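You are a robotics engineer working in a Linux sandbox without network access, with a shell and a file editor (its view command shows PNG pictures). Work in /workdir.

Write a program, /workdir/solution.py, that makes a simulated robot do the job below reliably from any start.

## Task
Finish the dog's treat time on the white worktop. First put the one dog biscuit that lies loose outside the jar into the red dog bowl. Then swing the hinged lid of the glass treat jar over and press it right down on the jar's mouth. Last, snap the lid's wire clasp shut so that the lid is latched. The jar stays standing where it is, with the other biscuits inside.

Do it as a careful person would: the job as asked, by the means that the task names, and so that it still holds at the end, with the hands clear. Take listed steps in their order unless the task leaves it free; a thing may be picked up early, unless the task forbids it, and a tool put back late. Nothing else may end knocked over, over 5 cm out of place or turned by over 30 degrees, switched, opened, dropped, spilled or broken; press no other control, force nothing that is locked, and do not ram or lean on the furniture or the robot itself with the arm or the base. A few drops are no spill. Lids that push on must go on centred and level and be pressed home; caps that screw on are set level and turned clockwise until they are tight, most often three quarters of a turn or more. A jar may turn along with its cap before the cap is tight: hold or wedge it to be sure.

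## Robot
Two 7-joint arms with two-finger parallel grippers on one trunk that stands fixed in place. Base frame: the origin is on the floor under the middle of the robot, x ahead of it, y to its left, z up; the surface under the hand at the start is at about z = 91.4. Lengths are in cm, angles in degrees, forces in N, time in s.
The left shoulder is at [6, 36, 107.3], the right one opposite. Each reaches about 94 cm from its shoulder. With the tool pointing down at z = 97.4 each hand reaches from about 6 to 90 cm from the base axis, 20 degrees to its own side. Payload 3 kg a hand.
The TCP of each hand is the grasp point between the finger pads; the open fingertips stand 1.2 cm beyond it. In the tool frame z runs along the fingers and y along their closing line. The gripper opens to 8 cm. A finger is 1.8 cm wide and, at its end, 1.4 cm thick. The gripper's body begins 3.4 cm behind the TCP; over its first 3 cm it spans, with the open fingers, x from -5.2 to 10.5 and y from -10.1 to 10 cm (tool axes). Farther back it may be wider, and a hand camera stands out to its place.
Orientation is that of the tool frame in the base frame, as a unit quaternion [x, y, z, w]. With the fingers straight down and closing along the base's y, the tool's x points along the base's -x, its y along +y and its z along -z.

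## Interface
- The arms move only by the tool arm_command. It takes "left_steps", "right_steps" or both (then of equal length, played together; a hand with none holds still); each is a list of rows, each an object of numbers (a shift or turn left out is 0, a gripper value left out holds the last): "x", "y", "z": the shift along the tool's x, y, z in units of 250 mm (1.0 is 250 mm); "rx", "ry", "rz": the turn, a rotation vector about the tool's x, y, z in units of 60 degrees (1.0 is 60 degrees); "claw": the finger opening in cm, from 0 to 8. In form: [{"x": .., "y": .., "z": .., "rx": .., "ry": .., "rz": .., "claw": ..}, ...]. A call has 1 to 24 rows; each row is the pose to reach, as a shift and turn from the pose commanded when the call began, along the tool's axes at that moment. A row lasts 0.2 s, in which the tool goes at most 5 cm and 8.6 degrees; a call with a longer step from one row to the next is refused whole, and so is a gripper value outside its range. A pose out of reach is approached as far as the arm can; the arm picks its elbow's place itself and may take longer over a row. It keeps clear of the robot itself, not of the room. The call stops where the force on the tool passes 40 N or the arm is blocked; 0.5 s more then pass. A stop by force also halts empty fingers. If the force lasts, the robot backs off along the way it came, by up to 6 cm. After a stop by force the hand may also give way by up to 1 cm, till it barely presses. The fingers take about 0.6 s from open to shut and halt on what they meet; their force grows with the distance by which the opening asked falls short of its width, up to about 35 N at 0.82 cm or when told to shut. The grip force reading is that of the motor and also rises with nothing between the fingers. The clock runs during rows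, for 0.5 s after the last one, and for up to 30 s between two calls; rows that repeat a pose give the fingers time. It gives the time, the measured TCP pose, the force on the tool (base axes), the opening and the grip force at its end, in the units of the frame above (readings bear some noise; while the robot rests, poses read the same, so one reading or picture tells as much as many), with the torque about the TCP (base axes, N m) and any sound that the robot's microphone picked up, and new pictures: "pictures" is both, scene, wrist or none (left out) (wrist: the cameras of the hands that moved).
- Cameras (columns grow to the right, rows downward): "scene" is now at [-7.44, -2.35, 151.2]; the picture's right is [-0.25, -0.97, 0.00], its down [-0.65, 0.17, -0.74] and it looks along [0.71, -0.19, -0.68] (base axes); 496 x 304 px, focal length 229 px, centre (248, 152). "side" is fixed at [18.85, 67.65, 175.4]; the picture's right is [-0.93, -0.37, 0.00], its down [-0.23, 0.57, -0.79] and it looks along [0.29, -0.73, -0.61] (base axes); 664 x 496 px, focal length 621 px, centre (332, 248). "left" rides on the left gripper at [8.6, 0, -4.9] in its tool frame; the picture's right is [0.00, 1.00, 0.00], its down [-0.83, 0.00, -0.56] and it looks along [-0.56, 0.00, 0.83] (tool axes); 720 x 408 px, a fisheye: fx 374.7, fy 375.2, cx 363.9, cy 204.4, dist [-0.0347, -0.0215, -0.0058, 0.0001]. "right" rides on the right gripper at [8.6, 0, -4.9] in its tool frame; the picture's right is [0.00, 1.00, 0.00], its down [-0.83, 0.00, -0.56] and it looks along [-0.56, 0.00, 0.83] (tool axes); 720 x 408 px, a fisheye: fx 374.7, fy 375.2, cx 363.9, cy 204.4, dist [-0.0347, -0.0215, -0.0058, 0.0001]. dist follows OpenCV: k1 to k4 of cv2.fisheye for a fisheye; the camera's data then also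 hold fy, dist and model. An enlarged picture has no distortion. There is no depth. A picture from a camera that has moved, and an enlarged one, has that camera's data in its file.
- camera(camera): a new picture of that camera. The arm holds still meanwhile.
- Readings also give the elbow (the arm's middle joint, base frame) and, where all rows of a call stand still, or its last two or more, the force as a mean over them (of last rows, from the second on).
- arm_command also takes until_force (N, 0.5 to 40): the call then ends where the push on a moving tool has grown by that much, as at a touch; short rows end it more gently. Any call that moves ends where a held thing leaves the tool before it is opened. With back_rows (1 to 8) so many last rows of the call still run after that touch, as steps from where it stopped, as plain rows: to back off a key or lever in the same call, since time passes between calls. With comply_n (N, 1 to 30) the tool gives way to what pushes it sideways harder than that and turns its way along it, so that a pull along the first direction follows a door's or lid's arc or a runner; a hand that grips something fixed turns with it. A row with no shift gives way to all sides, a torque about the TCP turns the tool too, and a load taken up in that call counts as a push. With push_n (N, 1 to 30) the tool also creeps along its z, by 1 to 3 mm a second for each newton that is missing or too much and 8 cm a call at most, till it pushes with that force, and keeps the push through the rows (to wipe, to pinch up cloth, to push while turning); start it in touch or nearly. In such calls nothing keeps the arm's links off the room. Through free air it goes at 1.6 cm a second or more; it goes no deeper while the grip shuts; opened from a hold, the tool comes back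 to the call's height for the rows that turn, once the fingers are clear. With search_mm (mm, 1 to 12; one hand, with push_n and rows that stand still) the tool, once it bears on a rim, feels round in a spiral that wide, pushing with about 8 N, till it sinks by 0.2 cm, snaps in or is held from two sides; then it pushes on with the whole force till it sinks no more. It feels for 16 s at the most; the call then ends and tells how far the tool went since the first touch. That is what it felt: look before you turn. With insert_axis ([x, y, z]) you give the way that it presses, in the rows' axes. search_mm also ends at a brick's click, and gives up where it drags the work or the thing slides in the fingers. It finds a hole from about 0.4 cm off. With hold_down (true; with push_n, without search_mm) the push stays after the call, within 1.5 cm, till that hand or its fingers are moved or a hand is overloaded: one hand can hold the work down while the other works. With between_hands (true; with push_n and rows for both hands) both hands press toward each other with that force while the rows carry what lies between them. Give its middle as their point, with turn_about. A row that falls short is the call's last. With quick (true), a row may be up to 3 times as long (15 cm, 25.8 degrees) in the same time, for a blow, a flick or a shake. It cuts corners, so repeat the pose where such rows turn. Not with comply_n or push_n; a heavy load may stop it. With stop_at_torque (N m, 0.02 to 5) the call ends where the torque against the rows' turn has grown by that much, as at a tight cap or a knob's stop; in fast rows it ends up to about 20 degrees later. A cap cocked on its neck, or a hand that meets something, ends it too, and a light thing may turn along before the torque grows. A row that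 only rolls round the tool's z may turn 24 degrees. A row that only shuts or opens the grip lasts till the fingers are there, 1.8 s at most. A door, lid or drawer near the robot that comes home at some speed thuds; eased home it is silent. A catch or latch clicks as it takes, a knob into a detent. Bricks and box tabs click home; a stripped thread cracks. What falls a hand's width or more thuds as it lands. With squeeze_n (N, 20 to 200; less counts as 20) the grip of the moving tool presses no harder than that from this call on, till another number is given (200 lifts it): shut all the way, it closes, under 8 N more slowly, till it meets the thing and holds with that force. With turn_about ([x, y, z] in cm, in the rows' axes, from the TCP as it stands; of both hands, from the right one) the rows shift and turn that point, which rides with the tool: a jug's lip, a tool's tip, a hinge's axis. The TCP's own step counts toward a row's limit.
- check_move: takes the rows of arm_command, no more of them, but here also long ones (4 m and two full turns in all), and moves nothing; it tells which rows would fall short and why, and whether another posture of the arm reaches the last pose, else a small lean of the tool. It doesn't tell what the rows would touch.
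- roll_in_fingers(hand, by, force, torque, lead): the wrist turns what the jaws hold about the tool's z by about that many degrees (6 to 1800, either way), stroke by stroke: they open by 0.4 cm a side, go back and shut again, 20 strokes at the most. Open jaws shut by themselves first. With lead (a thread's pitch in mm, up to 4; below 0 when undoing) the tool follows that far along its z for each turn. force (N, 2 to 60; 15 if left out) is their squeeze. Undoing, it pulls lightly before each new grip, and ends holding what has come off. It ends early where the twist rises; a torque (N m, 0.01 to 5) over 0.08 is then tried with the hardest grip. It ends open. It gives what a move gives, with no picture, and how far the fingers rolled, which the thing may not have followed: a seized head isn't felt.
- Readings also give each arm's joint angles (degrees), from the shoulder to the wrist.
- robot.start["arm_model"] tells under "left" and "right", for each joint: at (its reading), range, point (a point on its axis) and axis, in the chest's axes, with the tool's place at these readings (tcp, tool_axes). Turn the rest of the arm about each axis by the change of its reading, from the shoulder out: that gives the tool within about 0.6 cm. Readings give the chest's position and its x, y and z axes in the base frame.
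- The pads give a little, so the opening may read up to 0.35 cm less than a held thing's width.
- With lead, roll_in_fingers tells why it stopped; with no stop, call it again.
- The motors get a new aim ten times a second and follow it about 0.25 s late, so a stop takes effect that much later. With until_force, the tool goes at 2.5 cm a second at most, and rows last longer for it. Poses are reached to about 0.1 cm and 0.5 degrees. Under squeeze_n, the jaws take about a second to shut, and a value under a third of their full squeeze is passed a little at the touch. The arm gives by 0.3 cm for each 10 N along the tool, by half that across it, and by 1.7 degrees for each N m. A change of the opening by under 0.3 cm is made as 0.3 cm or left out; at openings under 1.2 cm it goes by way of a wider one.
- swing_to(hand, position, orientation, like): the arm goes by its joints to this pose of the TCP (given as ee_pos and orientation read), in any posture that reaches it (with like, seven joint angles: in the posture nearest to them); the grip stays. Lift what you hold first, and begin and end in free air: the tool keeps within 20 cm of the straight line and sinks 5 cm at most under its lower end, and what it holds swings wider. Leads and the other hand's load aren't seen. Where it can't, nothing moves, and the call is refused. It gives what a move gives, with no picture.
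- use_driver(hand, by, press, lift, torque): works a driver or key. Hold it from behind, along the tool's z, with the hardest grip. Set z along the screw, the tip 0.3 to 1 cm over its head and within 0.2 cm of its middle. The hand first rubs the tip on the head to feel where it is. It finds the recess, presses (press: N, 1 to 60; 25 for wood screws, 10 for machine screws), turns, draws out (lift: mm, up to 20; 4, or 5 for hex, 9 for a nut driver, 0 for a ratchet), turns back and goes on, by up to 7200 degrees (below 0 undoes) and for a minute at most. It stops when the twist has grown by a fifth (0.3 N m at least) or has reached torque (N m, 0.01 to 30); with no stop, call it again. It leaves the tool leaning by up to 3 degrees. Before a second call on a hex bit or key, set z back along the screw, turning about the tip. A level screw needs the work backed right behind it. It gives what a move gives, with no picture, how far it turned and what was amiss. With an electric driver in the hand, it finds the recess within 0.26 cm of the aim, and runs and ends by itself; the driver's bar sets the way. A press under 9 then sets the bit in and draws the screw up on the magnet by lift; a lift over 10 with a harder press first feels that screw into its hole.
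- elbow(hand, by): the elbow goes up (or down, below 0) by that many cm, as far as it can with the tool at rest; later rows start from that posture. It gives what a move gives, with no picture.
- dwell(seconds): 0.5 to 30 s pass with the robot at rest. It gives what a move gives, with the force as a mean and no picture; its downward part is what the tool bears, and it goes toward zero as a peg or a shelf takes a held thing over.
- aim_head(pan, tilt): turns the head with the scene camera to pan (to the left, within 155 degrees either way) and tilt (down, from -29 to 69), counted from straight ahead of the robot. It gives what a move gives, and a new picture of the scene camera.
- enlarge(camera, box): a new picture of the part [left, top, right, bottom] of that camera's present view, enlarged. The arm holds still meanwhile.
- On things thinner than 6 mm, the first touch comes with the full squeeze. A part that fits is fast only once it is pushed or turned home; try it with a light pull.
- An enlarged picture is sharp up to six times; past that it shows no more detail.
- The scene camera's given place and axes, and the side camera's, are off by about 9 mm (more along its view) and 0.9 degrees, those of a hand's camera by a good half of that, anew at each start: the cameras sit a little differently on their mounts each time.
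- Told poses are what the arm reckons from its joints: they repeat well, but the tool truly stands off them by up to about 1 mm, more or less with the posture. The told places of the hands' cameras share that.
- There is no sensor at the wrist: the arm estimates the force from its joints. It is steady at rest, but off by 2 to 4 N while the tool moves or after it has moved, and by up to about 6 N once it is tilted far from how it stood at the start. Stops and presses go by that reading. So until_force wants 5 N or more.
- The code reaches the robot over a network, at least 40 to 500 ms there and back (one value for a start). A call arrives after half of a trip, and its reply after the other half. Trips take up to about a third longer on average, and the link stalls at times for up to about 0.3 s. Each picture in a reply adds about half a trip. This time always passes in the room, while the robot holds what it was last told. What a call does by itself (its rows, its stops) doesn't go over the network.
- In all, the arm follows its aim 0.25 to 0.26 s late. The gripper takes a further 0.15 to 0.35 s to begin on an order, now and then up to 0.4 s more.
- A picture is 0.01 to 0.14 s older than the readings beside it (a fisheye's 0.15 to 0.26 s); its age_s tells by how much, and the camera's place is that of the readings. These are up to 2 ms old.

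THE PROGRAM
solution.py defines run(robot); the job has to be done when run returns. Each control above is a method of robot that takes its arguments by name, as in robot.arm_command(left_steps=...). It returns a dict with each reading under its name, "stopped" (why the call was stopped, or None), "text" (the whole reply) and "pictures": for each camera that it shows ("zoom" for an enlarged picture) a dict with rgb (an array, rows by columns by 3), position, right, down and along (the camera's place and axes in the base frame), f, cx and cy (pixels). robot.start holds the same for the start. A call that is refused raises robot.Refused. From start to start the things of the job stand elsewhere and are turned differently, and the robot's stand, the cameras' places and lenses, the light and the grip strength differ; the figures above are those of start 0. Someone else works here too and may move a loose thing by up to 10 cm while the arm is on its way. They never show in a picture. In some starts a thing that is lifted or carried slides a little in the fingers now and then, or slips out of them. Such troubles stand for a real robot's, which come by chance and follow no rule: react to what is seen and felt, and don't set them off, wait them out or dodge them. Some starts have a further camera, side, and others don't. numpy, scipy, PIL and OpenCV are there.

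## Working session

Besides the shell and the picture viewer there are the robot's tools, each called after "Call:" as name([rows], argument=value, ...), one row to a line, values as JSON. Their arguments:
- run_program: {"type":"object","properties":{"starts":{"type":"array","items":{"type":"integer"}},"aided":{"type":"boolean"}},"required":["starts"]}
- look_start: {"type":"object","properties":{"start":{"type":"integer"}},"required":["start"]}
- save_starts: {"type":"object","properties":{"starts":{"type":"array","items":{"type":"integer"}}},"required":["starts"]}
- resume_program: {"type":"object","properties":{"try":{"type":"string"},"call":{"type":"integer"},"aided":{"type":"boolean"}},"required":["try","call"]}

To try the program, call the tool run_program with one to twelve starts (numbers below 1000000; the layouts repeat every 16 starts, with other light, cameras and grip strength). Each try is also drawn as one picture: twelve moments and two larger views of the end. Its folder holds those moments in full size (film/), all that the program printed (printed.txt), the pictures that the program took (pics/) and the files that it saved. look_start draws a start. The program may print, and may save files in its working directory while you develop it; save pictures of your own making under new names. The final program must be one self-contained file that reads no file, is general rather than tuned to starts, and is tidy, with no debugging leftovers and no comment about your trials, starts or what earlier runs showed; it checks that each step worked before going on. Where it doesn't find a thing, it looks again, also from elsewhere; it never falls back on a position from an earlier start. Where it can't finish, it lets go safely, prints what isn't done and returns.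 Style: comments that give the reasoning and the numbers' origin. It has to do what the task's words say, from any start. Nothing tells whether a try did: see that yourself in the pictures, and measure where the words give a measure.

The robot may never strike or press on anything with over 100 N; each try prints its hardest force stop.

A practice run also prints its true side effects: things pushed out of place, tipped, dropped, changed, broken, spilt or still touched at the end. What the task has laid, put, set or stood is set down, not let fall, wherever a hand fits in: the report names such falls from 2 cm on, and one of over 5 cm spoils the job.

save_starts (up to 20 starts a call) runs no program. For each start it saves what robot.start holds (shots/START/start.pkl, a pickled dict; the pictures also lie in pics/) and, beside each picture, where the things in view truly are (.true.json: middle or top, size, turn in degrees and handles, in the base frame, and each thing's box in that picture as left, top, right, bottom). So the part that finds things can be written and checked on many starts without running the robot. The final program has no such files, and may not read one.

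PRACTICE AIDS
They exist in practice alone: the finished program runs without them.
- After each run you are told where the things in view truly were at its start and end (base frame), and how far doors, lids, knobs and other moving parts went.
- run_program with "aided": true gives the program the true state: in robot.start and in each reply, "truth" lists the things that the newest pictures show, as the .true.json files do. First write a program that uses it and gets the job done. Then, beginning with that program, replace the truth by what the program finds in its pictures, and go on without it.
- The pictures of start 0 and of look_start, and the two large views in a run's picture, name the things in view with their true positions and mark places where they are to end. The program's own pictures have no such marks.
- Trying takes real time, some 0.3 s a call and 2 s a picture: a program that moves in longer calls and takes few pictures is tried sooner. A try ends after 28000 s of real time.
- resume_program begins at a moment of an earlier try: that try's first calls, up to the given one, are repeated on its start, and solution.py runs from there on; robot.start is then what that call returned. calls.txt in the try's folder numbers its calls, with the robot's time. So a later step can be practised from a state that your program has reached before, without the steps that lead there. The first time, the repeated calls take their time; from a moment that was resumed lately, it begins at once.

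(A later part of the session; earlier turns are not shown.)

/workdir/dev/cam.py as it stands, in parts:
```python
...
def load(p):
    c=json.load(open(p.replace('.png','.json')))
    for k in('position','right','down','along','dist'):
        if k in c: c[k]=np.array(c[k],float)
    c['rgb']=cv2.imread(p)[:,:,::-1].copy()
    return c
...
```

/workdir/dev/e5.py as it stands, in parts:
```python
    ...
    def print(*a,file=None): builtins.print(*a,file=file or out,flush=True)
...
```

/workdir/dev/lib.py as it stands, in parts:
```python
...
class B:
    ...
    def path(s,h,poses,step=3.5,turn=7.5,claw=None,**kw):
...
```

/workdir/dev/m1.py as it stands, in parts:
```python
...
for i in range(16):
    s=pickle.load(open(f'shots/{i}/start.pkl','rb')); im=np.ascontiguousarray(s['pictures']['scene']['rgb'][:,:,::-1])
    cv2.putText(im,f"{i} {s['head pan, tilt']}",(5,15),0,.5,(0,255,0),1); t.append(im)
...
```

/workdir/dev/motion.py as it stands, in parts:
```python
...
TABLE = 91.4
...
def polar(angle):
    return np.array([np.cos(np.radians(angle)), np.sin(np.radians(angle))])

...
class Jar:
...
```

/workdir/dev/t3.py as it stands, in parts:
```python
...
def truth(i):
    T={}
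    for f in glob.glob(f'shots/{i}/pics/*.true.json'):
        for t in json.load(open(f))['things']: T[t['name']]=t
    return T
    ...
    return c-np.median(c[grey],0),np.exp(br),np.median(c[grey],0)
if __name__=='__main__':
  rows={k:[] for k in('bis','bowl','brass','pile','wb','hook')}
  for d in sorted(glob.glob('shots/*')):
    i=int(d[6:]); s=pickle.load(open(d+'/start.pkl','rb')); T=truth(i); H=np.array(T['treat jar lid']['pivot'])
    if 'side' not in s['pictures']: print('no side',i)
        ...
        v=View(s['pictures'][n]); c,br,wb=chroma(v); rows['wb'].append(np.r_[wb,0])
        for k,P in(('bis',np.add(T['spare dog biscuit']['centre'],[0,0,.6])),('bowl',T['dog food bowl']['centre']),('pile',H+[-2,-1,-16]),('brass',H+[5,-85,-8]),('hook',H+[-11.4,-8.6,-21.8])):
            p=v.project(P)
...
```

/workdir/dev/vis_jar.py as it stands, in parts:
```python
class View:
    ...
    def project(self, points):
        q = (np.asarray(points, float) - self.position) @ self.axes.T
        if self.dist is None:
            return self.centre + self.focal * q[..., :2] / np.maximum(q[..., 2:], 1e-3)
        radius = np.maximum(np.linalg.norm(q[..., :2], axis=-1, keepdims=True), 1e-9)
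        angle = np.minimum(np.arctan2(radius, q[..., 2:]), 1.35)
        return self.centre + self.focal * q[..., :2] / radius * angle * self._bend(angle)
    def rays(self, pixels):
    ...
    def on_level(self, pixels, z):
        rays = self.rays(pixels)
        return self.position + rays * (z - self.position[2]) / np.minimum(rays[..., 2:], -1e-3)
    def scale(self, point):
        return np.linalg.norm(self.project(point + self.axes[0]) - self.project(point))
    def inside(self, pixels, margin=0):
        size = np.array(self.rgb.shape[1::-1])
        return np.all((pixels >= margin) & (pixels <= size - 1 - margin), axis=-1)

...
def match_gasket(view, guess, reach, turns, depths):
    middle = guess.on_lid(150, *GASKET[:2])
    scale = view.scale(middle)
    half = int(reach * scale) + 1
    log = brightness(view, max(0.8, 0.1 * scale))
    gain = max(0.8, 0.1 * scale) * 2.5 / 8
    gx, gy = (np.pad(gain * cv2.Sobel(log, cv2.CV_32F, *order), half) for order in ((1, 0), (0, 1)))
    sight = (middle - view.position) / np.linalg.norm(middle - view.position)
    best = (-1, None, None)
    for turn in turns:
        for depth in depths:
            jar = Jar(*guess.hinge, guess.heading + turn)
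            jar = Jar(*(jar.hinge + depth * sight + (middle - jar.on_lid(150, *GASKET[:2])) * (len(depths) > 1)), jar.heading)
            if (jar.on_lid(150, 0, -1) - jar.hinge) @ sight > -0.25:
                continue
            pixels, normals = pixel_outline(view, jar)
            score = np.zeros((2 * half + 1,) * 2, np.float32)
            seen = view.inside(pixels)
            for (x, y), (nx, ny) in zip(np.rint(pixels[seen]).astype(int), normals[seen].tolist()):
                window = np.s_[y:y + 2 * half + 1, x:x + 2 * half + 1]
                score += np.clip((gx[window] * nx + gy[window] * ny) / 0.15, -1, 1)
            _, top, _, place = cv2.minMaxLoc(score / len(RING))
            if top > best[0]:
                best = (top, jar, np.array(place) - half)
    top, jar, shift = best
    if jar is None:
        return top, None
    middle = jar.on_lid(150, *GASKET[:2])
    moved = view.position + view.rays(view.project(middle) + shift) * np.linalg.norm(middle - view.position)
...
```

View /workdir/pics/a.png

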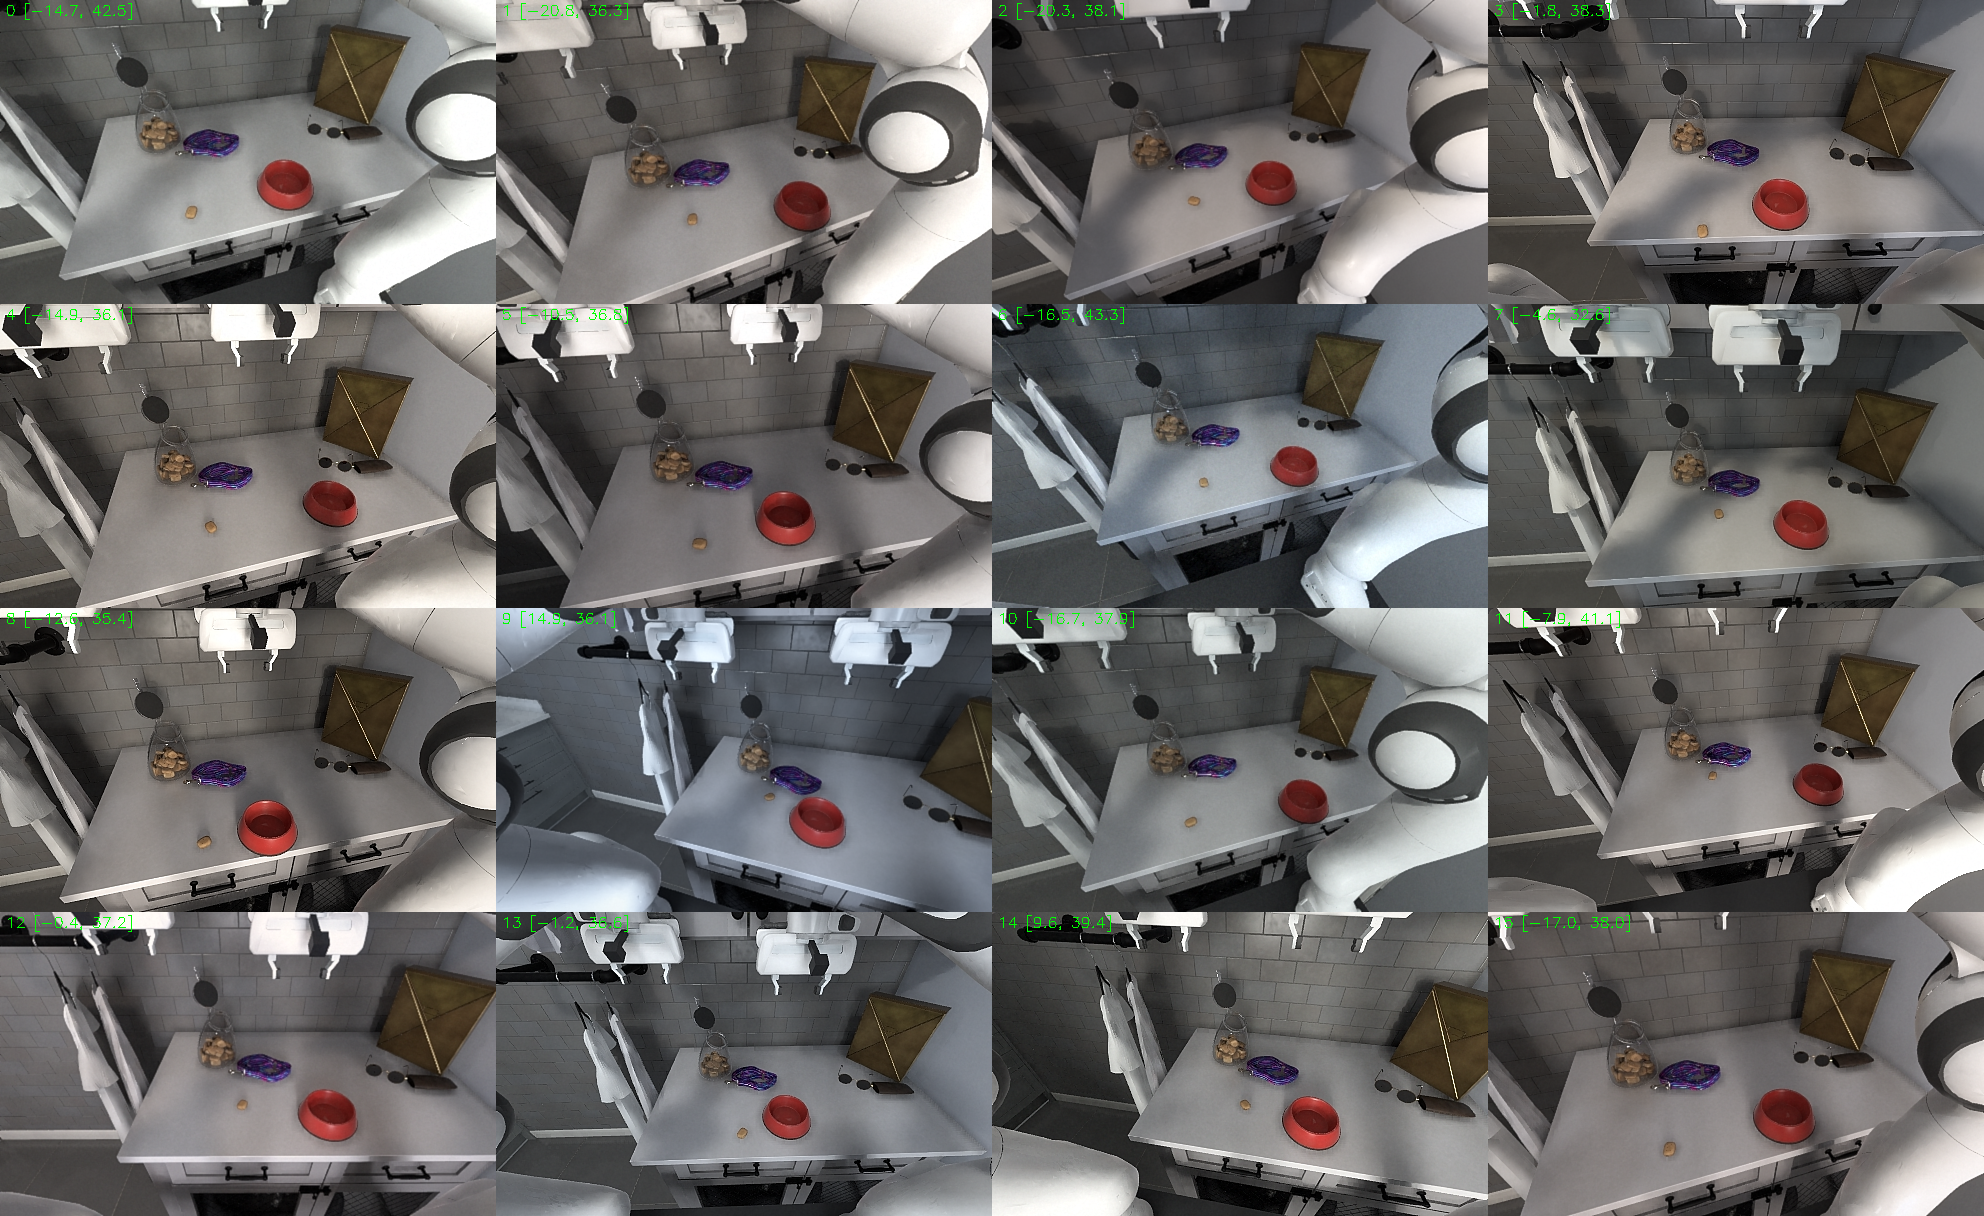

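```bash
cd /workdir && ls runs/008_start9/pics/*.png | xargs -n1 basename | tr '\n' ' '; cat > dev/mont.py <<'E'
import sys,cv2,numpy as np,os
cols=int(sys.argv[1]); w=int(sys.argv[2]); fs=sys.argv[3:]; h=int(w*408/720); t=[]
for f in fs:
    im=cv2.imread(f); s=min(w/im.shape[1],h/im.shape[0]); im=cv2.resize(im,None,fx=s,fy=s,interpolation=cv2.INTER_AREA)
    c=np.zeros((h,w,3),np.uint8); c[:im.shape[0],:im.shape[1]]=im[:h,:w]
    cv2.putText(c,'/'.join(f.split('/')[-3::2])[:-4],(3,14),0,.45,(0,255,0),1); t.append(c)
while len(t)%cols: t.append(t[0]*0)
cv2.imwrite('/workdir/pics/a.png',np.vstack([np.hstack(t[r:r+cols]) for r in range(0,len(t),cols)]))
E
python3 dev/mont.py 4 480 runs/008_start9/pics/*.png
```

```text
000_left.png 000_right.png 000_scene.png 000_side.png 001_scene.png 002_zoom.png 004_right.png 007_right.png 009_right.png 013_right.png 015_right.png 018_right.png 021_right.png 024_right.png 026_left.png 029_left.png 033_right.png 035_right.png 037_right.png 043_left.png 048_side.png 050_left.png 054_left.png 066_right.png 068_left.png 094_right.png 098_left.png 
```

View /workdir/pics/a.png

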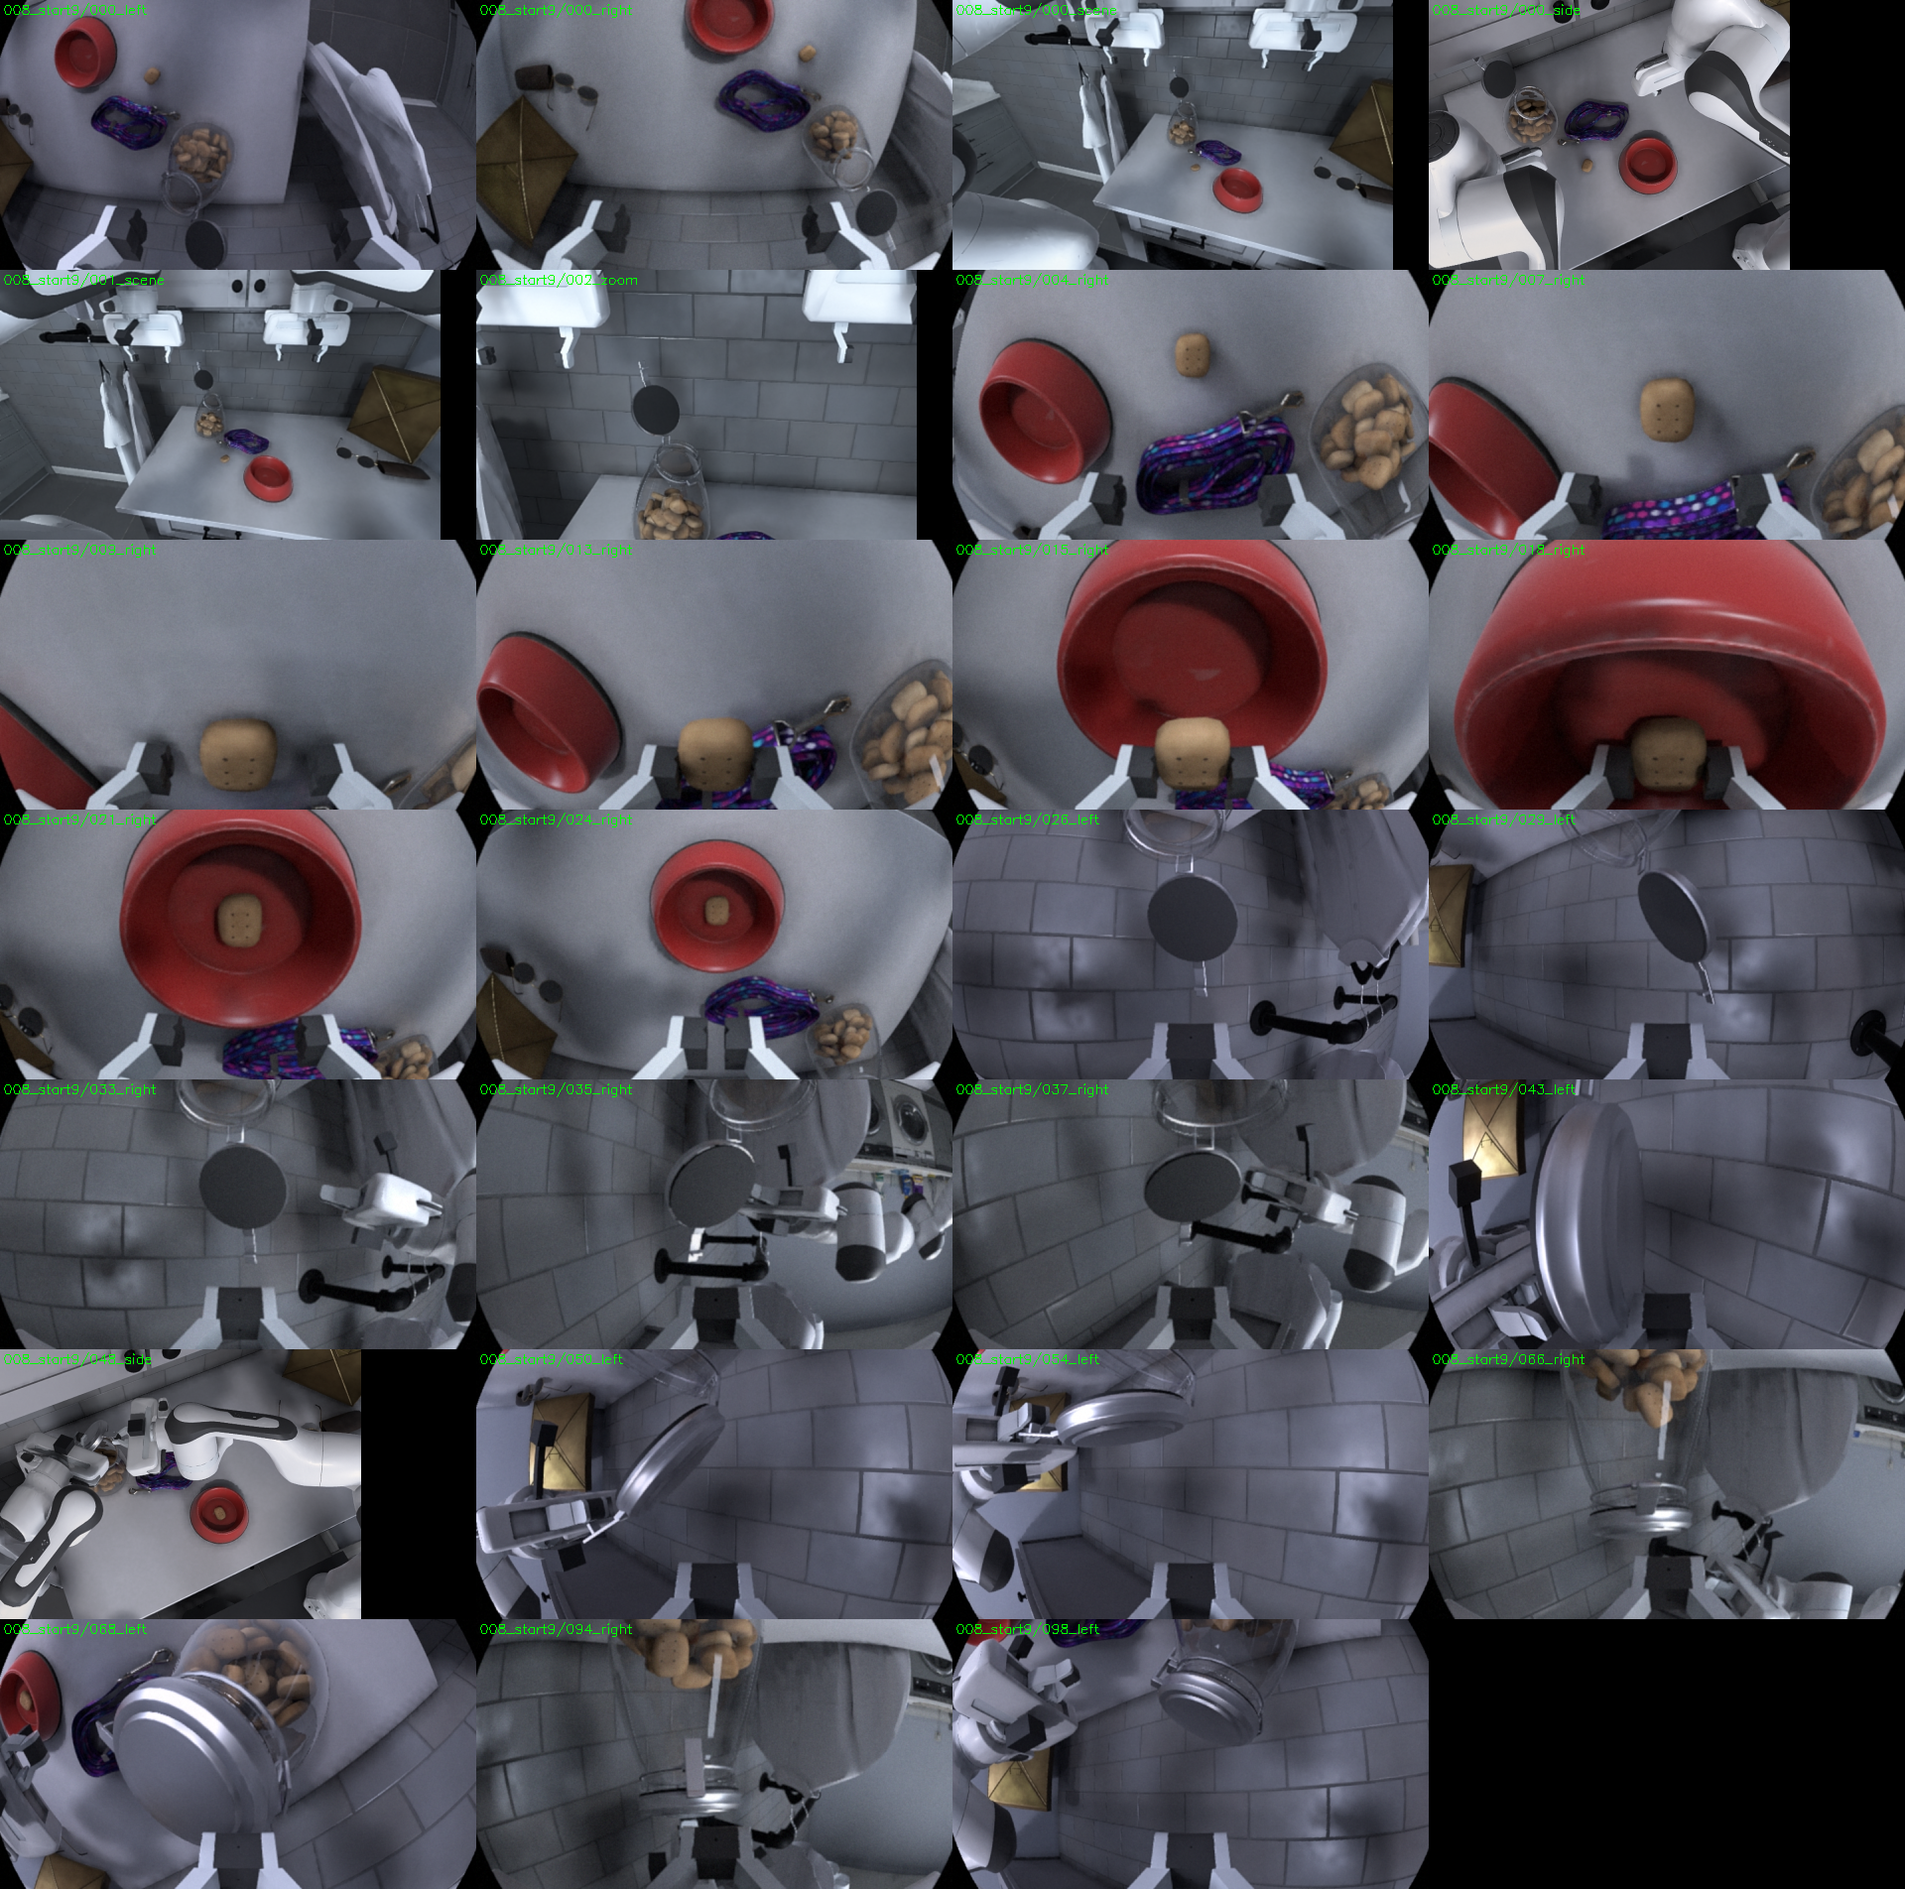

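```bash
cd /workdir && cat > dev/vis_tab.py <<'E'
def tints(view):
    log = np.log(cv2.GaussianBlur(view.rgb.astype(np.float32), (0, 0), 0.8) + 4)
    tint = -np.diff(log, axis=2)
    bright = np.exp(log.mean(2))
    grey = (bright > 45) & (bright < 240) & (np.abs(tint).max(2) < 0.3)
    if grey.any():
        tint -= np.median(tint[grey], axis=0)
    return tint[..., 0], tint[..., 1], bright

def patches(mask):
    mask = cv2.morphologyEx(mask.astype(np.uint8), cv2.MORPH_OPEN, np.ones((3, 3)))
    mask = cv2.morphologyEx(mask, cv2.MORPH_CLOSE, np.ones((3, 3)))
    found = cv2.findContours(mask, cv2.RETR_EXTERNAL, cv2.CHAIN_APPROX_NONE)[0]
    return [c[:, 0].astype(np.float32) for c in found if len(c) >= 12]

def baked_patches(view):
    red, yellow, bright = tints(view)
    return patches((red > 0.08) & (red < 0.5) & (yellow > 0.16) & (bright > 28))

AROUND = np.arange(0, 360, 10)
def biscuit_candidates(view, floor=TABLE, K=0.35):
    out = []
    ways = polar(AROUND).T
    for outline in baked_patches(view):
        points = view.on_level(outline, floor + 0.7)[:, :2]
        ray = view.rays(outline.mean(0))
        if ray[2] > -0.3:
            continue
        reach = (points @ ways.T).max(0) - K * np.abs(ways @ ray[:2] / ray[2]) + 0.5 / view.scale(np.r_[points.mean(0), floor])
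        centre = 2 * reach @ ways / len(ways)
        widths = reach + np.roll(reach, len(ways) // 2)
        c, s = polar(2 * AROUND) @ widths
        yaw = np.degrees(np.arctan2(s, c)) / 2
        length, width = np.interp([yaw, yaw + 90], AROUND, widths, period=360)
        fill = cv2.contourArea(outline) / max(cv2.contourArea(cv2.convexHull(outline)), 1)
        out.append((centre, yaw, length, width, fill, outline))
    return out
E
cat > dev/t4.py <<'E'
import sys,glob,json,time,pickle
for f in('motion','vis_jar','vis_tab'): exec(open(f'dev/{f}.py').read())
sys.path.insert(0,'dev'); from cam import load
def truth(i):
    T={}
    for f in glob.glob(f'shots/{i}/pics/*.true.json'):
        for t in json.load(open(f))['things']: T[t['name']]=t
    return T
np.set_printoptions(precision=2,suppress=True,linewidth=170)
def report(tag,v,T,rows,others,K=.35):
    b=T['spare dog biscuit']; c=np.array(b['centre']); hit=False; H=np.array(T['treat jar lid']['pivot'])
    for cen,yaw,l,w,fill,o in biscuit_candidates(v,K=K):
        if np.linalg.norm(cen-c[:2])<4.5: rows.append(np.r_[cen-c[:2],(yaw-b['yaw']+90)%180-90,l,w,fill]); hit=True
        elif 2.6<l<6 and w>1.2: others.append((tag,(cen-H[:2]).round(0),round(l,1),round(w,1),round(fill,2)))
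    if not hit and v.inside(v.project(c),10) and (c-v.position)@v.axes[2]>0: print('miss',tag,v.project(c).round())
if __name__=='__main__':
  for n in('scene','left','right'):
    rows=[];others=[]
    for d in sorted(glob.glob('shots/*')):
        i=int(d[6:]); s=pickle.load(open(d+'/start.pkl','rb')); report((i,n),View(s['pictures'][n]),truth(i),rows,others)
    print(n,len(rows)); print(np.percentile(rows,[0,10,50,90,100],axis=0).T); print(len(others),others[:12])
  for k in range(2):
   for K in(.2,.35,.5):
    rows=[];others=[]
    for r in sorted(glob.glob('runs/00[78]*')):
        i=int(r.split('start')[1]); f=[f for f in sorted(glob.glob(r+'/pics/*_right.png'))][1+k]
        report(f,View(load(f)),truth(i),rows,others,K)
    print(k,K); print(np.array(rows).T); print(others)
E
python3 dev/t4.py
```

```text
scene 36
[[ -1.95  -1.19   0.05   1.56   2.89]
 [ -1.75  -1.04   0.19   1.42   2.21]
 [-10.31  -9.18  -1.03   5.51  21.95]
 [  3.28   3.66   3.84   4.06   4.31]
 [  2.73   2.81   3.05   3.33   3.42]
 [  0.93   0.96   0.98   0.99   1.  ]]
5 [((14, 'scene'), array([-17., -79.]), np.float64(4.7), np.float64(2.4), 0.58), ((28, 'scene'), array([-19., -79.]), np.float64(2.7), np.float64(2.0), 1.0), ((30, 'scene'), array([-6.,  1.]), np.float64(2.9), np.float64(1.8), 0.95), ((41, 'scene'), array([-14., -80.]), np.float64(3.5), np.float64(3.2), 0.72), ((55, 'scene'), array([-13., -85.]), np.float64(3.2), np.float64(2.1), 0.88)]
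left 32
[[ -1.    -0.79  -0.24   0.35   1.61]
 [ -1.55  -0.84  -0.18   0.62   1.1 ]
 [-68.42  -4.45   1.21   5.42  85.34]
 [  1.99   3.94   4.05   4.14   4.24]
 [  0.85   2.98   3.12   3.22   3.42]
 [  0.96   0.97   0.97   0.98   0.99]]
8 [((10, 'left'), array([-3.,  4.]), np.float64(4.5), np.float64(2.6), 0.75), ((10, 'left'), array([-15., -80.]), np.float64(2.7), np.float64(1.6), 0.74), ((11, 'left'), array([-16., -81.]), np.float64(5.0), np.float64(3.0), 0.76), ((12, 'left'), array([ -0., -84.]), np.float64(4.4), np.float64(1.3), 0.92), ((13, 'left'), array([-3.,  5.]), np.float64(4.8), np.float64(2.6), 0.69), ((19, 'left'), array([-16., -81.]), np.float64(2.9), np.float64(1.3), 0.79), ((29, 'left'), array([-3.,  4.]), np.float64(5.2), np.float64(2.8), 0.71), ((30, 'left'), array([-1., -0.]), np.float64(4.0), np.float64(1.8), 0.78)]
right 33
[[ -1.43  -0.82  -0.28   0.4    1.76]
 [ -1.09  -0.68  -0.16   0.34   1.33]
 [-16.22  -5.32  -1.99   2.     6.59]
 [  2.47   3.99   4.09   4.19   4.25]
 [  0.62   3.04   3.16   3.24   3.3 ]
 [  0.93   0.97   0.97   0.98   0.99]]
23 [((0, 'right'), array([8., 9.]), np.float64(2.7), np.float64(2.3), 0.94), ((10, 'right'), array([ 9., 10.]), np.float64(2.7), np.float64(1.8), 0.96), ((10, 'right'), array([ 4., -0.]), np.float64(5.4), np.float64(2.6), 0.97), ((11, 'right'), array([11.,  4.]), np.float64(2.8), np.float64(1.4), 0.95), ((11, 'right'), array([-16., -75.]), np.float64(3.6), np.float64(1.3), 0.8), ((16, 'right'), array([11.,  3.]), np.float64(2.6), np.float64(1.8), 0.97), ((16, 'right'), array([ 5., -3.]), np.float64(4.8), np.float64(2.2), 0.88), ((18, 'right'), array([8., 7.]), np.float64(2.9), np.float64(1.9), 0.96), ((18, 'right'), array([ 6., -3.]), np.float64(3.1), np.float64(1.4), 0.82), ((20, 'right'), array([8., 5.]),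 np.float64(5.8), np.float64(2.8), 0.77), ((20, 'right'), array([ 4., -4.]), np.float64(5.8), np.float64(4.7), 0.71), ((22, 'right'), array([ 5., -3.]), np.float64(5.7), np.float64(4.1), 0.68)]
0 0.2
[[-0.33 -0.27  0.03 -0.03 -0.12 -0.15]
 [ 0.86 -0.67  0.19 -0.23 -0.37  0.1 ]
 [ 0.69  0.77  0.09 -0.22 -0.12 -0.19]
 [ 4.21  4.3   4.55  4.21  4.4   4.08]
 [ 3.21  3.29  3.48  3.19  3.37  3.16]
 [ 0.99  0.99  0.99  0.99  0.99  0.98]]
[('runs/008_start6/pics/004_right.png', array([0., 7.]), np.float64(3.7), np.float64(1.9), 0.9)]
0 0.35
[[-0.33 -0.27  0.03 -0.03 -0.12 -0.15]
 [ 0.86 -0.67  0.19 -0.23 -0.37  0.1 ]
 [ 0.25  1.43 -0.04 -0.09  0.14 -0.18]
 [ 4.1   4.18  4.42  4.08  4.28  3.96]
 [ 3.21  3.27  3.47  3.18  3.36  3.15]
 [ 0.99  0.99  0.99  0.99  0.99  0.98]]
[('runs/008_start6/pics/004_right.png', array([0., 7.]), np.float64(3.0), np.float64(1.9), 0.9)]
0 0.5
[[-0.33 -0.27  0.03 -0.03 -0.12 -0.15]
 [ 0.86 -0.67  0.19 -0.23 -0.37  0.1 ]
 [-0.29  2.26 -0.21  0.09  0.46 -0.16]
 [ 3.99  4.05  4.29  3.96  4.16  3.83]
 [ 3.21  3.24  3.46  3.16  3.36  3.14]
 [ 0.99  0.99  0.99  0.99  0.99  0.98]]
[]
1 0.2
[[-0.08 -0.12  0.48 -0.13  0.28 -0.21]
 [ 0.74 -0.76  0.4  -0.23 -0.19  0.18]
 [ 1.02 -0.7   1.66  0.37  0.6  -0.47]
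 [ 4.46  4.5   5.08  4.32  4.8   4.17]
 [ 3.29  3.33  3.68  3.18  3.53  3.14]
 [ 0.99  0.99  0.99  0.99  0.99  0.99]]
[('runs/008_start1/pics/006_right.png', array([-5.,  2.]), np.float64(4.8), np.float64(1.3), 0.64)]
1 0.35
[[-0.08 -0.12  0.48 -0.13  0.28 -0.21]
 [ 0.74 -0.76  0.4  -0.23 -0.19  0.18]
 [ 0.42  0.13  1.48  0.69  0.97 -0.43]
 [ 4.25  4.28  4.85  4.1   4.58  3.96]
 [ 3.28  3.3   3.66  3.15  3.51  3.12]
 [ 0.99  0.99  0.99  0.99  0.99  0.99]]
[]
1 0.5
[[-0.08 -0.12  0.48 -0.13  0.28 -0.21]
 [ 0.74 -0.76  0.4  -0.23 -0.19  0.18]
 [-0.45  1.38  1.23  1.18  1.49 -0.38]
 [ 4.05  4.05  4.62  3.87  4.35  3.75]
 [ 3.27  3.25  3.63  3.13  3.49  3.1 ]
 [ 0.99  0.99  0.99  0.99  0.99  0.99]]
[]
```

```bash
cd /workdir && cat > dev/vis_tab.py <<'E'
def tints(view):
    log = np.log(cv2.GaussianBlur(view.rgb.astype(np.float32), (0, 0), 0.8) + 4)
    tint = -np.diff(log, axis=2)
    bright = np.exp(log.mean(2))
    grey = (bright > 45) & (bright < 240) & (np.abs(tint).max(2) < 0.3)
    if grey.any():
        tint -= np.median(tint[grey], axis=0)
    return tint[..., 0], tint[..., 1], bright

def patches(mask, gap=3):
    mask = cv2.morphologyEx(mask.astype(np.uint8), cv2.MORPH_OPEN, np.ones((3, 3)))
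    mask = cv2.morphologyEx(mask, cv2.MORPH_CLOSE, np.ones((gap, gap)))
    found = cv2.findContours(mask, cv2.RETR_EXTERNAL, cv2.CHAIN_APPROX_NONE)[0]
    return [c[:, 0].astype(np.float32) for c in found if len(c) >= 12]

def baked_patches(view, gap=3):
    red, yellow, bright = tints(view)
    return patches((red > 0.08) & (red < 0.5) & (yellow > 0.16) & (bright > 28), gap)

AROUND = np.arange(0, 360, 10)
def biscuit_candidates(view, floor=TABLE, K=0.4):
    out = []
    ways = polar(AROUND).T
    red, yellow, bright = tints(view)
    for outline in baked_patches(view):
        points = view.on_level(outline, floor + 0.7)[:, :2]
        ray = view.rays(outline.mean(0))
        if ray[2] > -0.3:
            continue
        reach = (points @ ways.T).max(0) - K * np.abs(ways @ ray[:2] / ray[2]) + 0.5 / view.scale(np.r_[points.mean(0), floor])
        centre = 2 * reach @ ways / len(ways)
        widths = reach + np.roll(reach, len(ways) // 2)
        c, s = polar(2 * AROUND) @ widths
        yaw = np.degrees(np.arctan2(s, c)) / 2
        length, width = np.interp([yaw, yaw + 90], AROUND, widths, period=360)
        fill = cv2.contourArea(outline) / max(cv2.contourArea(cv2.convexHull(outline)), 1)
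        ring, inner = (tuple(np.rint(outline.mean(0) + k * (outline - outline.mean(0))).T[::-1]) for k in (1.8, 0.5))
        sample = lambda image, at: ndimage.map_coordinates(image, at, order=0, mode="nearest")
        white = np.mean((np.hypot(sample(red, ring), sample(yellow, ring)) < 0.13) & (sample(bright, ring) > 0.7 * np.median(sample(bright, inner))))
        out.append((centre, yaw, length, width, fill, white))
    return out

BOWL = np.array([0.9, 9.2, 5.0, 7.9])
def bowl_gaps(view, outline, centre, B=BOWL):
    return np.min([np.linalg.norm(view.on_level(outline, TABLE + z)[:, :2] - centre, axis=1) - r for z, r in B.reshape(-1, 2)], axis=0)
def find_bowl(view):
    red, yellow, bright = tints(view)
    out=[]
    for outline in patches((red > 0.5) & (np.abs(yellow) < 0.35) & (bright > 15)):
        start = view.on_level(outline, TABLE + 3)[:, :2]
        if not 8 < np.ptp(start, axis=0).max() < 40: continue
        outline = outline[view.inside(outline, 3)]
        fit = least_squares(lambda c: bowl_gaps(view, outline, c), (start.min(0)+start.max(0))/2, loss="cauchy", f_scale=0.4)
        out.append((fit.x, np.mean(np.abs(fit.fun) < 0.8), outline))
    return out
E
cat > dev/t5.py <<'E'
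s=open('dev/t4.py').read(); exec(s[:s.index('def report')])
views=[]
for d in sorted(glob.glob('shots/*')):
    i=int(d[6:]); s=pickle.load(open(d+'/start.pkl','rb'))
    for n in('scene','left','right'): views.append(((i,n),View(s['pictures'][n]),truth(i)))
for r in sorted(glob.glob('runs/00[78]*')):
    i=int(r.split('start')[1])
    for k,f in enumerate(sorted(glob.glob(r+'/pics/*_right.png'))[1:9]): views.append(((i,k),View(load(f)),truth(i)))
good=[];B={};cal=[]
for tag,v,T in views:
    c=np.array(T['spare dog biscuit']['centre']); H=np.array(T['treat jar lid']['pivot']); w=np.array(T['dog food bowl']['centre'])
    if tag[1] in('scene','left','right',0,1,2):
      for cen,yaw,l,wd,fill,white in biscuit_candidates(v):
        if np.linalg.norm(cen-c[:2])<4.5: good.append([l,wd,fill,white])
        elif abs(l-4.1)+abs(wd-3.1)<2.5 and fill>.8 and white>.3: print('false',tag,(cen-H[:2]).round(),np.round([l,wd,fill,white],2))
    for cen,q,o in find_bowl(v):
        B.setdefault(tag[1],[]).append(np.r_[cen-w[:2],q])
        if tag[1] in (6,7,0) and q>.6: cal.append((v,o[::5],cen))
print(np.percentile(good,[0,3,10,50,90,100],axis=0).T)
for k,r in B.items(): print(k,len(r)); print(np.percentile(r,[0,10,50,90,100],axis=0).T)
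f=lambda x: np.concatenate([bowl_gaps(v,o,x[4+2*i:6+2*i],x[:4]) for i,(v,o,c) in enumerate(cal)])
print(least_squares(f,np.r_[BOWL,np.ravel([c for _,_,c in cal])],loss='cauchy',f_scale=.4).x[:4])
E
python3 dev/t5.py
```

```text
false (0, 'right') [8. 9.] [2.74 2.21 0.94 0.94]
false (30, 'right') [8. 7.] [2.76 2.07 0.94 0.97]
false (43, 'right') [9. 4.] [2.82 2.16 0.82 0.47]
false (55, 'scene') [-13. -85.] [3.08 2.05 0.88 0.38]
[[1.95 3.29 3.68 4.02 4.22 5.34]
 [0.61 2.47 2.84 3.11 3.33 4.11]
 [0.93 0.96 0.96 0.98 0.99 1.  ]
 [0.45 0.68 0.8  1.   1.   1.  ]]
scene 36
[[-1.82 -1.14  0.    1.4   3.16]
 [-2.12 -1.37  0.53  1.87  3.06]
 [ 0.65  0.7   0.95  1.    1.  ]]
left 36
[[-1.27 -0.93 -0.49  0.35  0.6 ]
 [-2.1  -1.   -0.02  1.22  2.1 ]
 [ 0.77  0.89  0.95  1.    1.  ]]
right 36
[[-1.64 -1.2  -0.49  0.17  0.47]
 [-1.34 -0.64 -0.2   0.64  0.89]
 [ 0.85  0.9   0.99  1.    1.  ]]
0 6
[[-0.55 -0.41 -0.15  1.28  2.01]
 [-7.91 -4.72 -0.48  0.49  0.58]
 [ 0.14  0.45  0.88  1.    1.  ]]
1 3
[[-0.11 -0.07  0.12  1.34  1.65]
 [-1.79 -1.38  0.26  0.42  0.46]
 [ 0.55  0.57  0.65  0.72  0.74]]
2 3
[[-5.9  -4.8  -0.41  9.69 12.22]
 [ 5.67  8.17 18.13 25.02 26.74]
 [ 0.31  0.41  0.81  0.83  0.84]]
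3 4
[[-2.41 -1.74 -0.17  0.76  1.16]
 [-1.33 -0.82  0.42  7.45 10.43]
 [ 0.7   0.73  0.85  0.94  0.96]]
4 6
[[-0.56 -0.53 -0.25  0.38  0.46]
 [-0.6  -0.4  -0.08  0.45  0.67]
 [ 0.47  0.53  0.7   0.72  0.72]]
5 4
[[ 0.42  0.45  0.52  1.49  1.9 ]
 [-2.5  -1.77 -0.02  2.18  3.1 ]
 [ 0.23  0.24  0.33  0.43  0.46]]
6 6
[[-0.17 -0.16  0.06  0.97  1.26]
 [-0.72 -0.67 -0.4   0.38  0.75]
 [ 0.58  0.65  0.97  1.    1.  ]]
7 6
[[-0.62 -0.5  -0.17 -0.04 -0.  ]
 [-0.85 -0.6  -0.18  0.47  0.78]
 [ 0.95  0.98  1.    1.    1.  ]]
[0.88 8.91 5.34 7.77]
```

```bash
cd /workdir && sed -i 's/^GASKET = .*/GASKET = np.array([5.45, -0.09, 4.95, 0.3, 151.0])/' dev/vis_jar.py && cat > dev/t6.py <<'E'
s=open('dev/t4.py').read(); exec(s[:s.index('def report')])
def piles(view):
    out=[]
    for o in baked_patches(view,5):
        p=view.on_level(o,TABLE+4)[:,:2]; (x,y),r=cv2.minEnclosingCircle(p.astype(np.float32))
        if 4<r<14 and np.hypot(x,y)<110: out.append((np.array([x,y]),r))
    return out
R={};t0=time.time()
for d in sorted(glob.glob('shots/*')):
    i=int(d[6:]); s=pickle.load(open(d+'/start.pkl','rb')); T=truth(i); true=Jar(*T['treat jar lid']['pivot'],44)
    for n in('scene','left','right'):
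        v=View(s['pictures'][n]); P=piles(v)
        near=[p for p in P if np.linalg.norm(p[0]-true.hinge[:2])<9]
        if len(near)!=1 or len(P)>1: print(i,n,[(np.round(p[0]-true.hinge[:2]),round(p[1],1)) for p in P])
        if near:
            sc,j=match_gasket(v,Jar(*near[0][0],114.9,45),9,np.arange(-45,46,7.5),np.arange(-9,10,3))
            R.setdefault(n,[]).append(np.r_[near[0][0]-true.hinge[:2],near[0][1],sc,j.hinge-true.hinge,j.heading-44])
for k,r in R.items(): print(k,len(r)); print(np.percentile(r,[0,10,50,90,100],axis=0).T)
print(time.time()-t0)
for r in sorted(glob.glob('runs/00[78]*')):
    i=int(r.split('start')[1]); true=Jar(*truth(i)['treat jar lid']['pivot'],44)
    P=[p for p in piles(View(load(r+'/pics/001_scene.png'))) if np.linalg.norm(p[0]-true.hinge[:2])<9]
    v=View(load(r+'/pics/002_zoom.png')); t0=time.time()
    sc,j=match_gasket(v,Jar(*P[0][0],114.9,45),9,np.arange(-45,46,5),np.arange(-10,11,2))
    print(r,np.r_[P[0][0]-true.hinge[:2],sc,j.hinge-true.hinge,j.heading-44],v.rgb.shape,v.scale(j.hinge),time.time()-t0)
E
python3 dev/t6.py
```

```text
4 right [(array([  0., -82.]), 4.5), (array([-1., -1.]), 8.4)]
scene 36
[[ -3.23  -1.66   0.65   2.99   4.82]
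 [ -2.17  -1.17  -0.03   1.41   2.86]
 [  8.37  10.06  10.61  11.27  12.09]
 [  1.     1.     1.     1.     1.  ]
 [ -1.89  -0.45   2.58   5.19   7.87]
 [ -1.54   0.37   1.8    2.94   5.13]
 [ -4.05  -2.98  -1.34   0.7    2.7 ]
 [-44.   -36.5  -25.25 -14.    -6.5 ]]
left 36
[[-1.5  -1.05 -0.26  0.18  2.47]
 [-1.44 -1.15 -0.38  0.32  0.83]
 [ 6.13  8.19  8.64  9.07  9.17]
 [ 0.74  0.98  1.    1.    1.  ]
 [-2.27 -1.58 -0.34  0.33  2.52]
 [-1.28 -0.95 -0.23  0.3   0.48]
 [-1.39 -0.14  0.1   0.47  2.13]
 [-6.5   1.    1.    1.    8.5 ]]
right 36
[[ -2.38  -1.74  -0.72   0.17   1.1 ]
 [ -2.22  -1.25  -0.27   0.8    1.73]
 [  4.12   7.83   8.46   9.37   9.56]
 [  0.55   0.62   0.75   1.     1.  ]
 [ -8.36  -3.32   1.06   5.87   7.9 ]
 [ -6.99  -4.53  -0.32   3.84   5.02]
 [ -6.5   -4.55  -0.97   2.     3.97]
 [-44.   -44.     4.75  42.25  46.  ]]
21.897705554962158Traceback (most recent call last):
  File "/workdir/dev/t6.py", line 22, in <module>
    P=[p for p in piles(View(load(r+'/pics/001_scene.png'))) if np.linalg.norm(p[0]-true.hinge[:2])<9]
                             ~~~~^^^^^^^^^^^^^^^^^^^^^^^^^
  File "/workdir/dev/cam.py", line 3, in load
    c=json.load(open(p.replace('.png','.json')))
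                ~~~~^^^^^^^^^^^^^^^^^^^^^^^^^^^
FileNotFoundError: [Errno 2] No such file or directory: 'runs/007_start0/pics/001_scene.json'
```

```bash
cd /workdir && python3 - <<'E'
s=open('dev/vis_jar.py').read()
s=s.replace("score += np.clip((gx[window] * nx + gy[window] * ny) / 0.15, -1, 1)","score += gx[window] * nx + gy[window] * ny")
s=s.replace("    sight = (middle - view.position) / np","    strength = np.hypot(np.hypot(gx, gy), 0.1)\n    gx, gy = gx / strength, gy / strength\n    sight = (middle - view.position) / np")
open('dev/vis_jar.py','w').write(s)
s=open('dev/t6.py').read().replace("runs/00[78]*","runs/008*")
open('dev/t6.py','w').write(s)
E
python3 dev/t6.py
```

```text
4 right [(array([  0., -82.]), 4.5), (array([-1., -1.]), 8.4)]
scene 36
[[-3.23 -1.66  0.65  2.99  4.82]
 [-2.17 -1.17 -0.03  1.41  2.86]
 [ 8.37 10.06 10.61 11.27 12.09]
 [ 0.97  0.97  0.98  0.98  0.98]
 [-2.94 -1.69  0.53  2.57  3.94]
 [-2.12 -1.25 -0.09  1.16  2.47]
 [-2.94 -1.88 -0.3   1.37  3.63]
 [-6.5  -2.75  1.    1.    1.  ]]
left 36
[[-1.5  -1.05 -0.26  0.18  2.47]
 [-1.44 -1.15 -0.38  0.32  0.83]
 [ 6.13  8.19  8.64  9.07  9.17]
 [ 0.71  0.93  0.95  0.97  0.97]
 [-2.44 -1.17 -0.2   0.37  1.62]
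 [-1.14 -0.86 -0.19  0.29  0.38]
 [-1.74 -0.14  0.12  0.35  2.13]
 [ 1.    1.    1.    1.    1.  ]]
right 36
[[ -2.38  -1.74  -0.72   0.17   1.1 ]
 [ -2.22  -1.25  -0.27   0.8    1.73]
 [  4.12   7.83   8.46   9.37   9.56]
 [  0.51   0.56   0.7    0.97   0.98]
 [ -8.36  -2.94   0.98   6.25   7.9 ]
 [ -6.99  -2.94  -0.7    3.84   5.21]
 [ -6.5   -4.63  -0.87   2.31   3.97]
 [-44.   -44.     4.75  42.25  46.  ]]
16.782386541366577
runs/008_start1 [-1.37 -0.65  0.98  0.24 -0.02 -1.22  1.  ] (304, 496, 3) 6.379836431426115 0.3167257308959961
runs/008_start3 [ 0.69  1.2   0.98  0.54  0.53 -0.78  1.  ] (304, 496, 3) 6.010726869588235 0.30507540702819824
runs/008_start6 [ 1.12 -0.75  0.98 -0.78 -1.11  0.57  1.  ] (304, 496, 3) 5.584321188848496 0.2951340675354004
runs/008_start7 [-1.38  1.33  0.98  0.21  0.95 -1.66  1.  ] (304, 496, 3) 5.980308362472988 0.3150520324707031
runs/008_start9 [ 0.47  0.78  0.98 -1.21  0.37  1.07  1.  ] (304, 496, 3) 5.724831220666472 0.2814502716064453
```

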